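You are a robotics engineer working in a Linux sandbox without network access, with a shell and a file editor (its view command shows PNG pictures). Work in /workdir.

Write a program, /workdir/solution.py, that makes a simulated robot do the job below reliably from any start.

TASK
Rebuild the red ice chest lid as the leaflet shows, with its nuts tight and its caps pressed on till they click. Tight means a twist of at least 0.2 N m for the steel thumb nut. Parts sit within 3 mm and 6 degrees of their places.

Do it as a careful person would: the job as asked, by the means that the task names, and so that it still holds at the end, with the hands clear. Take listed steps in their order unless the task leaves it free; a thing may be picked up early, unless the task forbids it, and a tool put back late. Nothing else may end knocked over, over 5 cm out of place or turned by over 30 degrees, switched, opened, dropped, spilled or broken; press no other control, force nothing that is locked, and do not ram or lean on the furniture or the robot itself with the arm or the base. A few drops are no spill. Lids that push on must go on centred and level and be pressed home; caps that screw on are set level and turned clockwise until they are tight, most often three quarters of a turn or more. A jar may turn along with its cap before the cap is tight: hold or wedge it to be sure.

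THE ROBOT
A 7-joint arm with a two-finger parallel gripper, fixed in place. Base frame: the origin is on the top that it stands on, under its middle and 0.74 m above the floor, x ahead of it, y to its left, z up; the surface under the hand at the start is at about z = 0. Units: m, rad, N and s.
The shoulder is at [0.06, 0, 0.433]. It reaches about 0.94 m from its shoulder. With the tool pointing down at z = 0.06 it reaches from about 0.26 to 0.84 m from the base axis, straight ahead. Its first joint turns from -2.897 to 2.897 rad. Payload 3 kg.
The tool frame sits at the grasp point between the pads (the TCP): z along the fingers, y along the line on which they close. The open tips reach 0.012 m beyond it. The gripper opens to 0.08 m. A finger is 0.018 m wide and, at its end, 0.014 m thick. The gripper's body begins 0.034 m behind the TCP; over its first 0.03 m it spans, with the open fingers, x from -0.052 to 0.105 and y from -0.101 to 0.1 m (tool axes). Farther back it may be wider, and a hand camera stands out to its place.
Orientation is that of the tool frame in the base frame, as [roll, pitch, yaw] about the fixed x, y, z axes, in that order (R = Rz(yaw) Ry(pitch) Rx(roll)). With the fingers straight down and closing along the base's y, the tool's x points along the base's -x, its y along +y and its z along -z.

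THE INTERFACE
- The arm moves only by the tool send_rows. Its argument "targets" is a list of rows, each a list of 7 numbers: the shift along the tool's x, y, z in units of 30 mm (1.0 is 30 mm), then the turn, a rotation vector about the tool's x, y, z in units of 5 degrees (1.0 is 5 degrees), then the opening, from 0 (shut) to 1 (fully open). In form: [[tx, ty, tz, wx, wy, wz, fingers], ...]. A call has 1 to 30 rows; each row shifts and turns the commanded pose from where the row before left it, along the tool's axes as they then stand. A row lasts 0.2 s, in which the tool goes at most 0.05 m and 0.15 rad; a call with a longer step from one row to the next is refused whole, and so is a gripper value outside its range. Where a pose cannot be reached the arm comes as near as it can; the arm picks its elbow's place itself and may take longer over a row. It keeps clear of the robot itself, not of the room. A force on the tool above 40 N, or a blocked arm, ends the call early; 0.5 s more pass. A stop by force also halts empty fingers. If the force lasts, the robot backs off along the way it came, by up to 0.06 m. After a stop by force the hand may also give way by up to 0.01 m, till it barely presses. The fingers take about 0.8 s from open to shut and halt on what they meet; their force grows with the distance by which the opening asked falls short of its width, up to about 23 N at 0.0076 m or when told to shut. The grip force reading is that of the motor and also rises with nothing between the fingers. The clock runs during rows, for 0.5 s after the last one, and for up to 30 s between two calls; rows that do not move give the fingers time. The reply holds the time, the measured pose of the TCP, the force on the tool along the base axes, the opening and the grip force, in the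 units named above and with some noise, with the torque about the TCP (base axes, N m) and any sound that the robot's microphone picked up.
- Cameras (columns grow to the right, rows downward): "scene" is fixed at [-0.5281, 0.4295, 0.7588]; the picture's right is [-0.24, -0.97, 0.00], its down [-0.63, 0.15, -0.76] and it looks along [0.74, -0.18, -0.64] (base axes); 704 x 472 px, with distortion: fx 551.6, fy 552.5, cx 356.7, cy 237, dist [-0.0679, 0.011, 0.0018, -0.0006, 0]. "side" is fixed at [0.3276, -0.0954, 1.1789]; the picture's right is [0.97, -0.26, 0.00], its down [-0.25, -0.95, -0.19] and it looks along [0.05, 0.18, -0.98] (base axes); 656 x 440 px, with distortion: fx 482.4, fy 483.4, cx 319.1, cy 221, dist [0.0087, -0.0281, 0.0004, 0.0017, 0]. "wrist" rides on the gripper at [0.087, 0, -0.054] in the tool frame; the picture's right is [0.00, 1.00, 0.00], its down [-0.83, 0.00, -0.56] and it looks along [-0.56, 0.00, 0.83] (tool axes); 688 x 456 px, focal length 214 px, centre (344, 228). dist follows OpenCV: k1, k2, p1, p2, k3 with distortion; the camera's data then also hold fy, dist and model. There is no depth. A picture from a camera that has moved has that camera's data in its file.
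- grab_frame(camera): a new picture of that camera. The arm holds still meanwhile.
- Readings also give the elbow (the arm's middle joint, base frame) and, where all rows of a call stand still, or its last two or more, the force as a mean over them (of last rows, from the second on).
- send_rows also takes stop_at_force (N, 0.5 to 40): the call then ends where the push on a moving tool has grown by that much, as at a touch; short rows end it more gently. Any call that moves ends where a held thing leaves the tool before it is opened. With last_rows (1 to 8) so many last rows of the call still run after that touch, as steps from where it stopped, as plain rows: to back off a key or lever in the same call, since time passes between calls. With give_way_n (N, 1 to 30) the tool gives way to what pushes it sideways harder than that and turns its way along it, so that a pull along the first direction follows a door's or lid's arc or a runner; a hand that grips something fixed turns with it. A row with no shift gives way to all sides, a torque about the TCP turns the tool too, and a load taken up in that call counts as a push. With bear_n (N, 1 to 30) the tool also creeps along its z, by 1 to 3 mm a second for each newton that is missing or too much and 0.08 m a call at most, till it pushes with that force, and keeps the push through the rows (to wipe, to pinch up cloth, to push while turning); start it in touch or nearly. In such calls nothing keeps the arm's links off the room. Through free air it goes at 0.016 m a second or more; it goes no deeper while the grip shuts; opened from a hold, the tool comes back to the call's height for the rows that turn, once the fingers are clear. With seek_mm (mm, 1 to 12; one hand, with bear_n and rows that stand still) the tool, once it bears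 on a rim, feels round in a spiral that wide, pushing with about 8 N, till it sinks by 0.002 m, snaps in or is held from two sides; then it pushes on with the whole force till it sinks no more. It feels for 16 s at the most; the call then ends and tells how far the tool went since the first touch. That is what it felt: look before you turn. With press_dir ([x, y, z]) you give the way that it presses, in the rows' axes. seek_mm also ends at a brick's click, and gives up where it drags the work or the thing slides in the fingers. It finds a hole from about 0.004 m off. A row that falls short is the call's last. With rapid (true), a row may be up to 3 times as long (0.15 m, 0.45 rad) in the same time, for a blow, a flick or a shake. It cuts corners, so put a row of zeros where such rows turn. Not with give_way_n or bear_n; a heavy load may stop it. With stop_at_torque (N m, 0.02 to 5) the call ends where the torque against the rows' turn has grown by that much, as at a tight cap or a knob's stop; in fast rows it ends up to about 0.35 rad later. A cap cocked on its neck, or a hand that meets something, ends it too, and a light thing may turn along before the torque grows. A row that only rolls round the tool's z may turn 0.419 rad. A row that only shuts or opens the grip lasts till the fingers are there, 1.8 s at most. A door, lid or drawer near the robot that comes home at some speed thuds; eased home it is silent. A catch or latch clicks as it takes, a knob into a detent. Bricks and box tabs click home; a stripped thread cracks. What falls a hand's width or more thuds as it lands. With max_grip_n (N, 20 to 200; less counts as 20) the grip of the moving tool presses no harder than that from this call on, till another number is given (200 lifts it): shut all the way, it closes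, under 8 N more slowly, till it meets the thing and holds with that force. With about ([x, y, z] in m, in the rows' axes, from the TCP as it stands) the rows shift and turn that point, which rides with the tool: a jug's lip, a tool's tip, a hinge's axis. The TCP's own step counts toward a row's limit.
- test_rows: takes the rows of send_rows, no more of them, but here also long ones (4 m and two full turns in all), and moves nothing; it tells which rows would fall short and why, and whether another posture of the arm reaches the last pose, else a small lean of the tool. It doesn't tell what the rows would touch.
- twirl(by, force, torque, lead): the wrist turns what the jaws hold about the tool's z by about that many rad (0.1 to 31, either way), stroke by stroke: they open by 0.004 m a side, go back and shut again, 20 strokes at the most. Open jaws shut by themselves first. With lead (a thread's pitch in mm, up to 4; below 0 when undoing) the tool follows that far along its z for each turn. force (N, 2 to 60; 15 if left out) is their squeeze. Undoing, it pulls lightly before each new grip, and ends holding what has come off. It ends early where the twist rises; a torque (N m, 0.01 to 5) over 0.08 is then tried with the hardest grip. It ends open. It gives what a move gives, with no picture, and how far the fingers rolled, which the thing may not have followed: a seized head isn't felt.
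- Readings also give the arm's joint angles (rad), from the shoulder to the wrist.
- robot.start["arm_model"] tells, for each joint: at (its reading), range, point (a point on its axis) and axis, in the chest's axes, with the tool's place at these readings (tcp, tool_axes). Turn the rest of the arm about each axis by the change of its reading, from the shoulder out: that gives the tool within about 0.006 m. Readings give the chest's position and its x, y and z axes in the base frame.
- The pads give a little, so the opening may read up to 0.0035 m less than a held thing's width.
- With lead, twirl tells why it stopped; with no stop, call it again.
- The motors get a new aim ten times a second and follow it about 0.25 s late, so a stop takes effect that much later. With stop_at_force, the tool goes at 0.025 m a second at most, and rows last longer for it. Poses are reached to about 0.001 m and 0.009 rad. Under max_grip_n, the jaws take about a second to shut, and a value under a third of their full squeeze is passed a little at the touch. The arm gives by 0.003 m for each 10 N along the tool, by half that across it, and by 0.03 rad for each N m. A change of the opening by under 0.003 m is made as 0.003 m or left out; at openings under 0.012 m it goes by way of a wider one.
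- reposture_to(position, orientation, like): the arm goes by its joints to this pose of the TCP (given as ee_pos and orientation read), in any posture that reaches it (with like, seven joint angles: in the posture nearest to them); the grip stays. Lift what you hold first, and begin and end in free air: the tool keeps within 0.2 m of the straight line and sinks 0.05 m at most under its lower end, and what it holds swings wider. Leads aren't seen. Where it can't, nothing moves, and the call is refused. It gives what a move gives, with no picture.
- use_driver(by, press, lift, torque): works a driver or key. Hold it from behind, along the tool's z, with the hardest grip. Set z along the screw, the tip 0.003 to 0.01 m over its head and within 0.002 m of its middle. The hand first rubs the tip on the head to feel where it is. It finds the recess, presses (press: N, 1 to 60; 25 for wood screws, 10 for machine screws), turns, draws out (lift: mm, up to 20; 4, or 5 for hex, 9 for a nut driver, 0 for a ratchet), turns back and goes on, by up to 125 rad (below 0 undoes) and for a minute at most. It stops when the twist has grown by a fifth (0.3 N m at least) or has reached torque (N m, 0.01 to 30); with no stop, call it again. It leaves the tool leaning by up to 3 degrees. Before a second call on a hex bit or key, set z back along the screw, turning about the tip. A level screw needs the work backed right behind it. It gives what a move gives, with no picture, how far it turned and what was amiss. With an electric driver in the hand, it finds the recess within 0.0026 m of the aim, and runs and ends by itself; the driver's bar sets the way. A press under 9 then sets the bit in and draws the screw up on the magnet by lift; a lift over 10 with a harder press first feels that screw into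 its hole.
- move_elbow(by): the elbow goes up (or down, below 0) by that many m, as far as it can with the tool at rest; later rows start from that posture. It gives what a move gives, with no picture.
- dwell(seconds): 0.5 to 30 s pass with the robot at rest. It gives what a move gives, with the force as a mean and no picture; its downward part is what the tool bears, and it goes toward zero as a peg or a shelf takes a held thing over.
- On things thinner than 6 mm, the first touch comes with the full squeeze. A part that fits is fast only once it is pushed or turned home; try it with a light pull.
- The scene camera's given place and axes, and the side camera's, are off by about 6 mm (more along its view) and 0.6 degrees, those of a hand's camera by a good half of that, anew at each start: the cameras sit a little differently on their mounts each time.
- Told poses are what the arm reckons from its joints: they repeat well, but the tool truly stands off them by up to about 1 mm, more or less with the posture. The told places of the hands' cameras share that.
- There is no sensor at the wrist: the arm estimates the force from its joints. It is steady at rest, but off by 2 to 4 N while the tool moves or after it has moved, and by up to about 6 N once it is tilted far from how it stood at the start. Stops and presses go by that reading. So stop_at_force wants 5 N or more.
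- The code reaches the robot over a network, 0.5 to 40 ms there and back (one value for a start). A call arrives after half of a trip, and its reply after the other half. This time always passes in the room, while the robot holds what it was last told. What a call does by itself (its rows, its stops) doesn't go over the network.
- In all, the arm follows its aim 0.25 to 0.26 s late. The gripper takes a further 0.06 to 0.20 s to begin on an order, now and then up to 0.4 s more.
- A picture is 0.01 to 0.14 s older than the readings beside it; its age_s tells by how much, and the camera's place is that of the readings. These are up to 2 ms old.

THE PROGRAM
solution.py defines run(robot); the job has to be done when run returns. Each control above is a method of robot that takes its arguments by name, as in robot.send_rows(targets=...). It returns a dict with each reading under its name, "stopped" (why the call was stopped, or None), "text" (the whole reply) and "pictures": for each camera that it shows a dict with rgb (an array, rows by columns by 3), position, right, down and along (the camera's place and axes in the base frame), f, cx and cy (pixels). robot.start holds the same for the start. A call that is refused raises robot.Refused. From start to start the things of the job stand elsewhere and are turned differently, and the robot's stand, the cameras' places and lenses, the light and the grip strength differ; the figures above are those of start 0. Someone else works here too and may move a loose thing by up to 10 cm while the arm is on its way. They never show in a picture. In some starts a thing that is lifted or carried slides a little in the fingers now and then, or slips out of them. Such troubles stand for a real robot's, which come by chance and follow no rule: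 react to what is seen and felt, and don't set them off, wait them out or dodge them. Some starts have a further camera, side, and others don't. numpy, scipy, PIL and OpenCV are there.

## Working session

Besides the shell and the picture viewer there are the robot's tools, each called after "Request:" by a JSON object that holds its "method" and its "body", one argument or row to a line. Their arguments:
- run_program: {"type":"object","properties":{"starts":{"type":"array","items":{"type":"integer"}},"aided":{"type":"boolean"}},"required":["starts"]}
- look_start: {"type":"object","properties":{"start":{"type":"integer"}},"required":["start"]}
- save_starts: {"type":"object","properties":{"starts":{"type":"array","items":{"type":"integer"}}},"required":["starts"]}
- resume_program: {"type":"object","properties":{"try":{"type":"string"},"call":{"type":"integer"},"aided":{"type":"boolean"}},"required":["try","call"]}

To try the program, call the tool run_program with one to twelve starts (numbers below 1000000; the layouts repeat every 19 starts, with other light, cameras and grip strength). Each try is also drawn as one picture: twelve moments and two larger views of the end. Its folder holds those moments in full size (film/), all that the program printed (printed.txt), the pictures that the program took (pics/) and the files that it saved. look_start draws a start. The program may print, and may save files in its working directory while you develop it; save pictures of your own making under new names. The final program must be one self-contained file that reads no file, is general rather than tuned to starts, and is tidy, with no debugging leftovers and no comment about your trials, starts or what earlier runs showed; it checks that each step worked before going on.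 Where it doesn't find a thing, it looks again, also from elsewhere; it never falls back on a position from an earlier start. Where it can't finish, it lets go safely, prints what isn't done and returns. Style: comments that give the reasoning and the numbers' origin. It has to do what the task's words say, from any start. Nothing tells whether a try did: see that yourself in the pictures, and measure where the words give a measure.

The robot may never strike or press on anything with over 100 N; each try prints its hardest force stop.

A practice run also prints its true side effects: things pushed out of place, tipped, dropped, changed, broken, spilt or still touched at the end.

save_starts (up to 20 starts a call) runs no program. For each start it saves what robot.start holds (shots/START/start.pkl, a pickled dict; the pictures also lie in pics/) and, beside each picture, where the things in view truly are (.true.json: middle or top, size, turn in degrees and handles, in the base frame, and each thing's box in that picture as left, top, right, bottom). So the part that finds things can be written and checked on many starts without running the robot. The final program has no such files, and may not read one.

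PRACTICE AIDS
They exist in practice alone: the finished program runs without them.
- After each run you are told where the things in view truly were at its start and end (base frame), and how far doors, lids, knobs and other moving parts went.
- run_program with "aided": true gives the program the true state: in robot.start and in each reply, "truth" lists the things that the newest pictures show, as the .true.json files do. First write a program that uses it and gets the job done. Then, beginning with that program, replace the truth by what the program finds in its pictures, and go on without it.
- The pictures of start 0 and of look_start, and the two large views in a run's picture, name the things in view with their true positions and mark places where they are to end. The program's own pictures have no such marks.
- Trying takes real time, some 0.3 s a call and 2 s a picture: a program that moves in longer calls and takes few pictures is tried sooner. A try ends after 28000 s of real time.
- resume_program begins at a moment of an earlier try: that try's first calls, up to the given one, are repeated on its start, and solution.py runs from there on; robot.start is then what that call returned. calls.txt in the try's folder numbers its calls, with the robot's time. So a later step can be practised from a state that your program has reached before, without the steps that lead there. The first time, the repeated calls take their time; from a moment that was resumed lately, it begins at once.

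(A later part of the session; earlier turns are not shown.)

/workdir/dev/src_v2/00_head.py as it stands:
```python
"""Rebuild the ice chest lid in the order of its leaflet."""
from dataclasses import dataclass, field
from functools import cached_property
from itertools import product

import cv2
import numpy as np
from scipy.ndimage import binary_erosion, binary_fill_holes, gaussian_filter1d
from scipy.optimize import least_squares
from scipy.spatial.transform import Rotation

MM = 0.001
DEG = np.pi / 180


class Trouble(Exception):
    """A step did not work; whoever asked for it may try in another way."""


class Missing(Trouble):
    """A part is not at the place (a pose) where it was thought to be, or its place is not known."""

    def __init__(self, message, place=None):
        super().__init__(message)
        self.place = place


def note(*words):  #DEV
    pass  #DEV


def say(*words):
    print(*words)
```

```bash
cd /workdir; wc -l dev/src/*; cat dev/src/00_head.py dev/src/10_geometry.py dev/src/20_robot.py
```

```text
    35 dev/src/00_head.py
   110 dev/src/10_geometry.py
   380 dev/src/20_robot.py
   209 dev/src/30_shapes.py
   260 dev/src/40_vision.py
    81 dev/src/45_finding.py
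   363 dev/src/50_bench.py
   408 dev/src/60_hands.py
   383 dev/src/70_job.py
    31 dev/src/80_run.py
  2260 total
"""Rebuild the ice chest lid in the order of its leaflet."""
from dataclasses import dataclass
from functools import cache, cached_property
from itertools import product

import cv2
import numpy as np
from scipy.ndimage import binary_erosion, binary_fill_holes, gaussian_filter1d
from scipy.optimize import least_squares
from scipy.spatial.transform import Rotation

MM = 0.001
DEG = np.pi / 180


class Trouble(Exception):
    """A step did not work; whoever asked for it may try in another way."""


class Missing(Trouble):
    """A part is not at the place (a pose) where it was thought to be, or its place is not known."""

    def __init__(self, message, place=None):
        super().__init__(message)
        self.place = place


def note(*words):  #DEV
    pass  #DEV


def say(*words):
    print(*words)


# ---------------------------------------------------------------------------
# Geometry. Poses are 4 x 4 matrices, in the base frame unless named otherwise.
# ---------------------------------------------------------------------------

def shift(x=0.0, y=0.0, z=0.0):
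    pose = np.eye(4)
    pose[:3, 3] = x, y, z
    return pose


def turn(x=0.0, y=0.0, z=0.0):
    """The turn with this rotation vector."""
    pose = np.eye(4)
    pose[:3, :3] = cv2.Rodrigues(np.array([x, y, z], float))[0]
    return pose


def level(x, y, yaw, z=0.0):
    return shift(x, y, z) @ turn(z=yaw)


def nudge(six):
    """A small change of pose from three shifts and a rotation vector."""
    return shift(*six[:3]) @ turn(*six[3:6])


def inverse(pose):
    return np.linalg.inv(pose)


def carry(pose, points):
    """Points (n x 3) as one pose or a stack of poses places them."""
    return np.asarray(points, float) @ np.swapaxes(pose[..., :3, :3], -1, -2) + pose[..., None, :3, 3]


def heading(pose):
    return np.arctan2(pose[1, 0], pose[0, 0])


def wrap(angle, period=2 * np.pi):
    return (angle + period / 2) % period - period / 2


def apart(a, b):
    """Distance between two poses as seen from above."""
    return np.linalg.norm(a[:2, 3] - b[:2, 3])


def differ(a, b):
    """How far two poses differ; a turn counts by the way that it makes 0.1 m from its axis."""
    change = inverse(a) @ b
    return np.linalg.norm(change[:3, 3]) + 0.1 * Rotation.from_matrix(change[:3, :3]).magnitude()


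def unit(vectors):
    return vectors / (np.linalg.norm(vectors, axis=-1, keepdims=True) + 1e-12)


def lattice(*axes):
    return np.array(list(product(*axes)), float)


class Box:
    """A block from corner `low` to corner `high` in a frame, grown on all sides by `pad`."""

    def __init__(self, low, high, frame=np.eye(4), pad=0.0):
        low, high = np.array(low, float), np.array(high, float)
        self.frame = frame @ shift(*(low + high) / 2)
        self.half, self.pad = (high - low) / 2, pad

    def local(self, points):
        return (points - self.frame[:3, 3]) @ self.frame[:3, :3]

    def corners(self):
        return carry(self.frame, lattice((-1, 1), (-1, 1), (-1, 1)) * (self.half + self.pad))

    def distance(self, points):
        x, y, z = np.moveaxis(np.abs(self.local(points)) - self.half, -1, 0)
        outside = np.sqrt(np.maximum(x, 0) ** 2 + np.maximum(y, 0) ** 2 + np.maximum(z, 0) ** 2)
        return outside + np.minimum(np.maximum(np.maximum(x, y), z), 0) - self.pad

    def hides(self, eye, points):
        """Whether the block lies between the eye and each point."""
        start = self.local(eye)
        way = self.local(points) - start
        way = np.where(np.abs(way) < 1e-9, 1e-9, way)
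        half = self.half + self.pad
        a, b = (-half - start) / way, (half - start) / way
        enter, leave = np.minimum(a, b).max(-1), np.maximum(a, b).min(-1)
        return (enter < leave) & (leave > 0) & (enter < 1)


def clearance(boxes, centres, radii, far=0.025):
    """The least gap, up to `far`, between the boxes and each set of spheres (centres: sets x spheres x 3).

    To save time the spheres are bunched by the dozen, and bunches that lie far off are skipped.
    """
    bunches = np.minimum(np.arange(-(-len(radii) // 12) * 12), len(radii) - 1).reshape(-1, 12)
    centres = centres[..., bunches, :]
    radii, middles = np.broadcast_to(radii[bunches], centres.shape[:-1]), centres.mean(-2)
    spans = (np.linalg.norm(centres - middles[..., None, :], axis=-1) + radii).max(-1)
    gaps = np.full(spans.shape, far)
    if gaps.size:
        heart = middles.reshape(-1, 3).mean(0)
        extent = (np.linalg.norm(middles - heart, axis=-1) + spans).max()
        for box in [box for box in boxes if box.distance(heart) < extent + far]:
            near = box.distance(middles) - spans < gaps
            gaps[near] = np.minimum(gaps[near], (box.distance(centres[near]) - radii[near]).min(-1))
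    return gaps.min(-1)

# ---------------------------------------------------------------------------
# The robot: its shape, its kinematics and its moves.
# ---------------------------------------------------------------------------

DOWN = turn(x=np.pi)   # fingers straight down, the hand camera on the frame's +x side
TIP = 12 * MM          # the fingertips reach this far beyond the TCP
FINGER = 9 * MM        # half a finger's width
WIDE = 80 * MM         # the full opening
AXIS = np.array([0.06, 0.0])  # where the first joint's axis stands

# The robot's own stand, measured in the fixed cameras' pictures: the plate that overhangs the
# table, the foot under it, the arm's base with its column, and the pole on the plate's corner.
PLATE = Box((-0.2, -0.13, 0.073), (0.15, 0.21, 0.1), pad=3 * MM)
STAND = [PLATE,
         Box((0, 0, -0.1), (0, 0, -0.03), pad=0.115),
         Box((-0.04, -0.02, 0.14), (0.05, 0.02, 0.17), pad=0.07),
         Box((0.06, 0, 0.17), (0.06, 0, 0.44), pad=0.075),
         Box((-0.17, 0.165, 0.1), (-0.17, 0.165, 1.5), pad=0.04)]
TABLE = Box((-2, -2, -1), (2, 2, 0))


def spheres(xs, ys, zs, radius):
    return np.array([(*centre, radius) for centre in product(xs, ys, zs)])


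# The hand without its fingers as spheres (x, y, z, radius) in the tool frame: the task's figures,
# refined from side views of the hand, with 2 to 3 mm to spare.
HAND = np.vstack([
    spheres((-0.013, 0.013), np.linspace(-0.094, 0.094, 13), (-0.042,), 0.011),
    spheres((0,), np.linspace(-0.082, 0.082, 9), (-0.06, -0.088), 0.028),
    spheres((-0.044,), (-0.009, 0.009), (-0.048, -0.068), 0.012),     # box on the hand's back
    spheres((0.092,), (0,), (-0.061,), 0.021),                        # camera
    spheres((0.04, 0.06), (0,), (-0.08,), 0.016),                     # its bracket
    spheres((-0.015, 0.015), (-0.068,), (-0.127,), 0.026),            # guiding grip
    spheres((0,), (0,), (-0.13, -0.17, -0.21, -0.25), 0.049)])        # wrist
NOTHING = np.empty((0, 4))
OUT_OF_REACH = "out of reach"


def hand_spheres(opening):
    """The hand with its fingers, which step 13 mm outward between pad and root."""
    y = opening / 2 + np.array([3, 11]) * MM
    sides = np.r_[y, -y]
    return np.vstack([HAND,
                      spheres((-6 * MM, 6 * MM), sides, (9 * MM, 2 * MM, -5 * MM), 3 * MM),
                      spheres((0,), np.array([-1, 1]) * (opening / 2 + 0.014), (-0.014,), 0.009),
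                      spheres((0,), np.array([-1, 1]) * (opening / 2 + 0.019), (-0.027,), 0.011)])


class Kinematics:
    """The arm as robot.start["arm_model"] gives it. All methods take stacks of postures."""

    def __init__(self, start):
        model, chest = start["arm_model"], np.array(start["chest position"])
        self.home = np.array(model["at"])
        self.low, self.high = np.array(model["range"]).T
        self.points = np.array(model["point"]) + chest
        self.axes = unit(np.array(model["axis"]))
        self.tool = shift(*(np.array(model["tcp"]) + chest))
        self.tool[:3, :3] = Rotation.from_matrix(np.array(model["tool_axes"]).T).as_matrix()
        self.cross = [np.cross(np.eye(3), axis) for axis in self.axes]

    def forward(self, q):
        """Tool poses, and a point on each joint's axis with that axis."""
        pose = np.tile(np.eye(4), (len(q), 1, 1))
        points, axes = np.empty((2, len(q), 7, 3))
        for j, k in enumerate(self.cross):
            axes[:, j] = pose[:, :3, :3] @ self.axes[j]
            points[:, j] = pose[:, :3, :3] @ self.points[j] + pose[:, :3, 3]
            angle = (q[:, j] - self.home[j])[:, None, None]
            pose[:, :3, :3] = pose[:, :3, :3] @ (np.eye(3) + np.sin(angle) * k + (1 - np.cos(angle)) * (k @ k))
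            pose[:, :3, 3] = points[:, j] - pose[:, :3, :3] @ self.points[j]
        return pose @ self.tool, points, axes

    def solve(self, goals, q, rounds=40, margin=0.04):
        """Damped least squares from postures q, kept `margin` rad off the joints' ends."""
        low, high = self.low + margin, self.high - margin
        q = np.clip(q, low, high)
        for _ in range(rounds):
            pose, points, axes = self.forward(q)
            twist = Rotation.from_matrix(goals[:, :3, :3] @ pose[:, :3, :3].swapaxes(1, 2)).as_rotvec()
            error = np.hstack([goals[:, :3, 3] - pose[:, :3, 3], 0.3 * twist])
            jacobian = np.concatenate([np.cross(axes, pose[:, None, :3, 3] - points), 0.3 * axes], -1)
            if np.abs(error).max() < 0.05 * MM:
                break
            for _ in range(2):  # the second pass leaves out the joints that push against their ends
                square = jacobian.swapaxes(1, 2) @ jacobian + 2e-4 * np.eye(6)
                step = (jacobian @ np.linalg.solve(square, error[..., None]))[..., 0]
                stuck = ((q <= low) & (step < 0)) | ((q >= high) & (step > 0))
                jacobian = jacobian * ~stuck[..., None]
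            step /= np.maximum(1, np.abs(step).max(1, keepdims=True) / 0.4)
            q = np.clip(q + step, low, high)
        return q, np.abs(error).max(1) < 0.5 * MM

    def seeds(self, goal):
        """Starting postures for a pose: the elbow up, then swung to either side."""
        azimuth = np.arctan2(goal[1, 3] - AXIS[1], goal[0, 3] - AXIS[0])
        roll = wrap(azimuth - np.arctan2(goal[1, 1], goal[0, 1]) + np.pi / 2 + 0.8) - 0.8
        rows = []
        for swing, wrist in ((0, 0), (0.5, -0.9), (-0.5, 0.9), (0.9, -1.6), (-0.9, 1.6), (0, 1.4), (0, -1.4)):
            rows.append([azimuth - swing, 0.6, swing, 2.4, wrist, 0.5, wrap(roll - 0.7 * wrist + 0.8) - 0.8])
        return np.array(rows)

    def links(self, q):
        """Tool poses, and the arm from elbow to wrist as spheres (centres, radii)."""
        pose, points, axes = self.forward(q)
        elbow, wrist, flange = points[:, 3], points[:, 5], points[:, 6]
        along, bulge = axes[:, 4], axes[:, 5]
        centres = [wrist, (wrist + flange) / 2, wrist + 0.075 * bulge, wrist + 0.07 * bulge - 0.09 * along,
                   wrist + 0.035 * bulge - 0.18 * along, wrist - 0.27 * along, elbow]
        return pose, np.stack(centres, 1), np.array([0.06, 0.05, 0.058, 0.05, 0.055, 0.065, 0.1])


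@dataclass(eq=False)
class Way:
    """Tool poses that rows will join, from free air to the work, and the posture at the first."""
    cost: float
    poses: np.ndarray
    posture: np.ndarray
    choice: int = 0   # which of several ends it leads to


class Arm:
    """Plans and makes moves. `obstacles()` gives the boxes that the arm is to keep off."""

    def __init__(self, robot, obstacles):
        self.robot, self.obstacles = robot, obstacles
        self.kinematics = Kinematics(robot.start)
        self.reading = robot.start
        self.aim = self.pose      # the commanded pose, from which the next row starts
        self.fingers = WIDE       # the commanded opening
        self.load = NOTHING       # spheres round what is held, in the tool frame
        self.vain = []            # poses that the arm failed to get to
        self.snaps = 0            # how many the microphone has picked up

    @property
    def pose(self):
        pose = shift(*self.reading["ee_pos"])
        pose[:3, :3] = Rotation.from_euler("xyz", self.reading["orientation"]).as_matrix()
        return pose

    @property
    def joints(self):
        return np.array(self.reading["joint angles"])

    @property
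    def opening(self):
        return self.reading["opening"]

    def told(self, words):
        return words in self.reading["text"]

    @property
    def dropped(self):
        return self.told("left the tool")

    def call(self, control, **arguments):
        try:
            self.reading = getattr(self.robot, control)(**arguments)
        except self.robot.Refused as refusal:
            raise Trouble(f"{control} was refused: {refusal}") from None
        self.snaps += self.told("snap")
        return self.reading["stopped"]

    # -- planning --

    def hand_gap(self, poses, opening, boxes, load=NOTHING, table=True):
        shape = np.vstack([hand_spheres(opening), load])
        return clearance(boxes + STAND + [TABLE] * table, carry(poses, shape[:, :3]), shape[:, 3])

    def gap(self, q, opening, boxes, load=NOTHING):
        """The least gap between the whole arm, in each posture, and everything else."""
        poses, centres, radii = self.kinematics.links(q)
        return np.minimum(self.hand_gap(poses, opening, boxes, load), clearance(boxes + STAND + [TABLE], centres, radii))

    def postures(self, ways, opening, boxes, load=NOTHING):
        """For each way (poses that rows will join), the best posture at its first pose and its cost.

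        The cost is infinite where the arm cannot follow the way clear of the boxes.
        """
        ways = np.array(ways)
        best, cost = np.zeros((len(ways), 7)), np.full(len(ways), np.inf)
        free = np.flatnonzero((self.hand_gap(ways, opening, boxes, load) > 0).all(1))
        if len(free):
            seeds = np.array([self.kinematics.seeds(ways[i, -1]) for i in free])
            owner, q = np.repeat(free, seeds.shape[1]), seeds.reshape(-1, 7)
            # Solve the last pose first, as it is the tightest, and walk back from there.
            room = np.full(len(q), np.inf)
            for k in reversed(range(ways.shape[1])):
                if len(q):
                    last = k == ways.shape[1] - 1
                    new, good = self.kinematics.solve(ways[owner, k], q, 40 if last else 12)
                    good &= last | (np.abs(new - q).max(1) < 1.2)
                    good[good] = self.gap(new[good], opening, boxes, load) > 0
                    room = np.minimum(room, np.minimum(new - self.kinematics.low, self.kinematics.high - new).min(1))
                    owner, q, room = owner[good], new[good], room[good]
            # An upright elbow and a straight wrist, well off the joints' ends, track rows best.
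            # The robot refuses many postures with the elbow far out or the wrist turned over.
            swing, wrist = np.abs(q[:, 2]), np.abs(q[:, 4])
            price = (0.3 * swing + 0.3 * wrist + 4 * np.maximum(0, 0.2 - room) + 0.05 * np.abs(q - self.joints).sum(1)
                     + 3 * np.maximum(0, swing - 0.9) + 2 * ((wrist > 1.7) & (q[:, 5] < -0.12)))
            for i, posture, amount in zip(owner, q, price):
                if amount < cost[i]:
                    best[i], cost[i] = posture, amount
        for pose in self.vain:
            cost[free] += [3 * any(differ(pose, ways[i, k]) < 0.02 for k in (0, -1)) for i in free]
        return best, cost

    def way_in(self, ends, opening, boxes, load, height, prices=0.0):
        """The cheapest way down to one of the tool poses `ends` from `height` above it, or None.

        It leads straight down if it can; under the stand's plate it comes in from the side.
        """
        ends = np.array(ends)
        costs = self.postures(ends[:, None], opening, boxes)[1] + prices
        usable = [k for k in np.argsort(costs) if np.isfinite(costs[k])]
        for far in (0, 0.04, 0.08, 0.13, 0.2) if usable else ():
            # The side leg's heights clear the table, the cleats, small parts, the foam or the studs.
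            moves = [(far * np.cos(angle), far * np.sin(angle), low * MM) for angle in np.arange(0, 360, 30) * DEG
                     for low in (5, 14, 22, 35, 46) if low * MM < height] if far else [(0, 0, height)]
            options = list(product(usable[:3] if far else usable, moves))
            corners = np.array([((x, y, height), (x, y, low), (0, 0, low), (0, 0, 0)) for _, (x, y, low) in options])
            steps = np.linspace(corners[:, :-1], corners[:, 1:], 6, endpoint=False, axis=2).reshape(-1, 18, 3)
            poses = np.repeat(ends[[k for k, _ in options], None], 19, 1)
            poses[:, :18, :3, 3] += steps
            gaps = self.hand_gap(poses[:, 0], opening, boxes, load) - 6 * MM
            for k in (12, 6, 9, 3, 11, 10, 8, 7, 5, 4) if far else ():
                gaps[gaps > 0] = np.minimum(gaps[gaps > 0], self.hand_gap(poses[gaps > 0, k], opening, boxes, load))
            free = gaps > 0
            free[free] = self.hand_gap(poses[free, 13:], opening, [], load, table=False).min(1, initial=1) > 0
            order = sorted(np.flatnonzero(free), key=lambda i: -gaps[i])[:30]
            if order:
                postures, prizes = self.postures(poses[order][:, (0, 6, 12, 15, 18)], opening, boxes)
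                prizes += 4 * far + 100 * np.maximum(0, 4 * MM - gaps[order])
                prizes += np.broadcast_to(prices, len(ends))[[options[i][0] for i in order]]
                best = prizes.argmin()
                if np.isfinite(prizes[best]):
                    corners = (0, 6, 12, 18) if far else (0, 18)
                    return Way(prizes[best], poses[order[best], corners], postures[best], options[order[best]][0])
        return None

    def rolling_room(self, q, opening, boxes):
        """How far the last joint can turn back and forth from a posture, in steps of 10 degrees."""
        room = []
        for way in (-1, 1):
            turned = q + way * np.arange(1, 31)[:, None] * np.eye(7)[6] * 10 * DEG
            free = (turned[:, 6] > self.kinematics.low[6] + 0.05) & (turned[:, 6] < self.kinematics.high[6] - 0.05)
            free &= self.hand_gap(self.kinematics.forward(turned)[0], opening, boxes) > 0
            room.append(int(np.argmin(np.append(free, False))))
        return room

    def route(self, goal):
        """Postures that lead to the goal posture by straight joint moves in free air."""
        boxes, start = self.obstacles(), self.joints
        ends = np.array([start, goal])
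        slack = self.gap(ends, self.opening, boxes, self.load) - 2 * MM

        def free(a, b):
            """Keep 15 mm off, except near an end that is itself closer to something."""
            q = np.linspace(a, b, 3 + int(np.abs(b - a).max() / 0.03))
            poses = self.kinematics.forward(q)[0]
            away = np.abs(q[:, None] - ends).max(-1)
            needed = np.minimum(0.015, (slack + 0.02 * away).min(1))
            sinks = min(poses[0, 2, 3], poses[-1, 2, 3]) - poses[:, 2, 3].min()
            return sinks < 0.04 and all((self.gap(q[k::4], self.opening, boxes, self.load) >= needed[k::4]).all()
                                        for k in (2, 0, 1, 3) if k < len(q))

        if free(start, goal):
            return [goal]
        # Otherwise go by postures above and beside the two ends, the nearest that will do.
        moves = [(0, 0, up) for up in (0.03, 0.07, 0.12, 0.2, 0.3)]
        moves += [(far * np.cos(angle), far * np.sin(angle), up) for far, up, angle in
                  product((0.08, 0.18), (0.02, 0.07, 0.18), np.arange(0, 360, 60) * DEG)]
        moves.sort(key=lambda move: np.hypot(*move[:2]) + move[2])
        stops = []
        for q, pose in zip(ends, self.kinematics.forward(ends)[0]):
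            found, good = self.kinematics.solve(np.array([shift(*move) @ pose for move in moves]),
                                                np.tile(q, (len(moves), 1)), 20)
            good &= self.gap(found, self.opening, boxes, self.load) > 0.015
            stops.append([q] + [stop for stop in found[good] if free(q, stop)])
        pairs = sorted(product(range(len(stops[0])), range(len(stops[1]))), key=sum)[1:]
        for i, j in pairs[:400]:
            if free(stops[0][i], stops[1][j]):
                return [stops[0][i]] * (i > 0) + [stops[1][j]] * (j > 0) + [goal]
        # Last, by an upright posture 0.45 m out and 0.4 m up, where the hand can turn freely.
        for share in (0.5, 0.0, 1.0):
            middle = start + (goal - start) * share
            middle = np.array([middle[0] + middle[2], -0.25, 0, 2.4, 0, 1.0, middle[6] + 0.7 * middle[4]])
            middle = np.clip(middle, self.kinematics.low + 0.1, self.kinematics.high - 0.1)
            ways = [next((k for k, stop in enumerate(side) if free(stop, middle)), None) for side in stops]
            if None not in ways:
                i, j = ways
                return [stops[0][i]] * (i > 0) + [middle] + [stops[1][j]] * (j > 0) + [goal]
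        raise Trouble("no free way for the arm")

    # -- moving --

    def reposture(self, goal, q):
        stopped = self.call("reposture_to", position=goal[:3, 3].tolist(), like=q.tolist(),
                            orientation=Rotation.from_matrix(goal[:3, :3]).as_euler("xyz").tolist())
        self.aim = self.pose if stopped else goal
        return stopped

    def leg(self, goal, q):
        """One straight joint move. Close to its stand the robot refuses these, but still follows rows."""
        try:
            return self.reposture(goal, q)
        except Trouble:
            between = np.linspace(self.joints, q, 2 + int(np.abs(q - self.joints).max() / 0.2))[1:]
            stopped = self.move(*self.kinematics.forward(between)[0][:-1], goal, step=0.04)
            return self.reposture(goal, q) if stopped == OUT_OF_REACH else stopped

    def travel(self, pose, posture):
        """Go to a pose in free air."""
        try:
            steps, last = [], self.joints
            for stop in self.route(posture):
                # Short legs keep the tool near the straight line, as reposture_to demands.
                legs = 1 + int(np.abs(stop - last)[:4].max() / 1.1)
                steps += list(np.linspace(last, stop, legs + 1)[1:])
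                last = stop
            for q, goal in zip(steps, [*self.kinematics.forward(np.array(steps))[0][:-1], pose]):
                if stopped := self.leg(goal, q):
                    raise Trouble(f"the arm was stopped on its way: {stopped}")
        except Trouble:
            if not self.dropped:
                self.vain.append(pose)
            raise

    def row(self, start, goal):
        change = inverse(start) @ goal
        twist = Rotation.from_matrix(change[:3, :3]).as_rotvec()
        return [*(change[:3, 3] / 0.03).tolist(), *(twist / (5 * DEG)).tolist(), self.fingers / WIDE]

    def send(self, poses, **options):
        """Send one row for each pose; gives the reason if the tool did not get to the last."""
        for first in range(0, len(poses), 30):
            some = poses[first:first + 30]
            stopped = self.call("send_rows", targets=list(map(self.row, [self.aim] + some, some)), **options)
            if self.told("row's line"):   # after a touch, the commanded pose is as far along as the tool got
                way = unit(some[-1][:3, 3] - self.aim[:3, 3])
                self.aim = shift(*way * (way @ (self.pose[:3, 3] - self.aim[:3, 3]))) @ self.aim
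            elif stopped or self.told(OUT_OF_REACH):
                self.aim = self.pose
                stopped = stopped or (OUT_OF_REACH if differ(self.pose, some[-1]) > 2 * MM else None)
            else:
                self.aim = some[-1]
            if stopped:
                return stopped
        return None

    def move(self, *goals, step=0.025, **options):
        """Go straight through the poses, `step` m and 0.12 rad a row at most."""
        poses = []
        for start, goal in zip((self.aim,) + goals, goals):
            way = goal[:3, 3] - start[:3, 3]
            twist = Rotation.from_matrix(start[:3, :3].T @ goal[:3, :3]).as_rotvec()
            count = 1 + int(max(np.linalg.norm(way) / step, np.linalg.norm(twist) / 0.12))
            poses += [shift(*way * share) @ start @ turn(*twist * share) for share in np.arange(1, count + 1) / count]
        return self.send(poses, **options)

    def rolling(self, start, angle):
        """Poses that roll the tool about its z; rows that do nothing else may turn 0.419 rad each."""
        count = 1 + int(abs(angle) / 0.4)
        return [start @ turn(z=angle * k / count) for k in range(1, count + 1)]

    def roll(self, angle, sink=0.0, **options):
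        """Go `sink` along the fingers, then roll."""
        start = self.aim @ shift(z=sink)
        return self.send([start] * bool(sink) + self.rolling(start, angle), **options)

    def can_roll(self, angle):
        poses = self.rolling(self.aim, angle)
        rows = list(map(self.row, [self.aim] + poses, poses))
        return "every row is in reach" in self.robot.test_rows(targets=rows)["text"]

    def set_fingers(self, opening, **options):
        self.fingers = float(np.clip(opening, 0, WIDE))
        self.call("send_rows", targets=[[0] * 6 + [self.fingers / WIDE]], **options)
```

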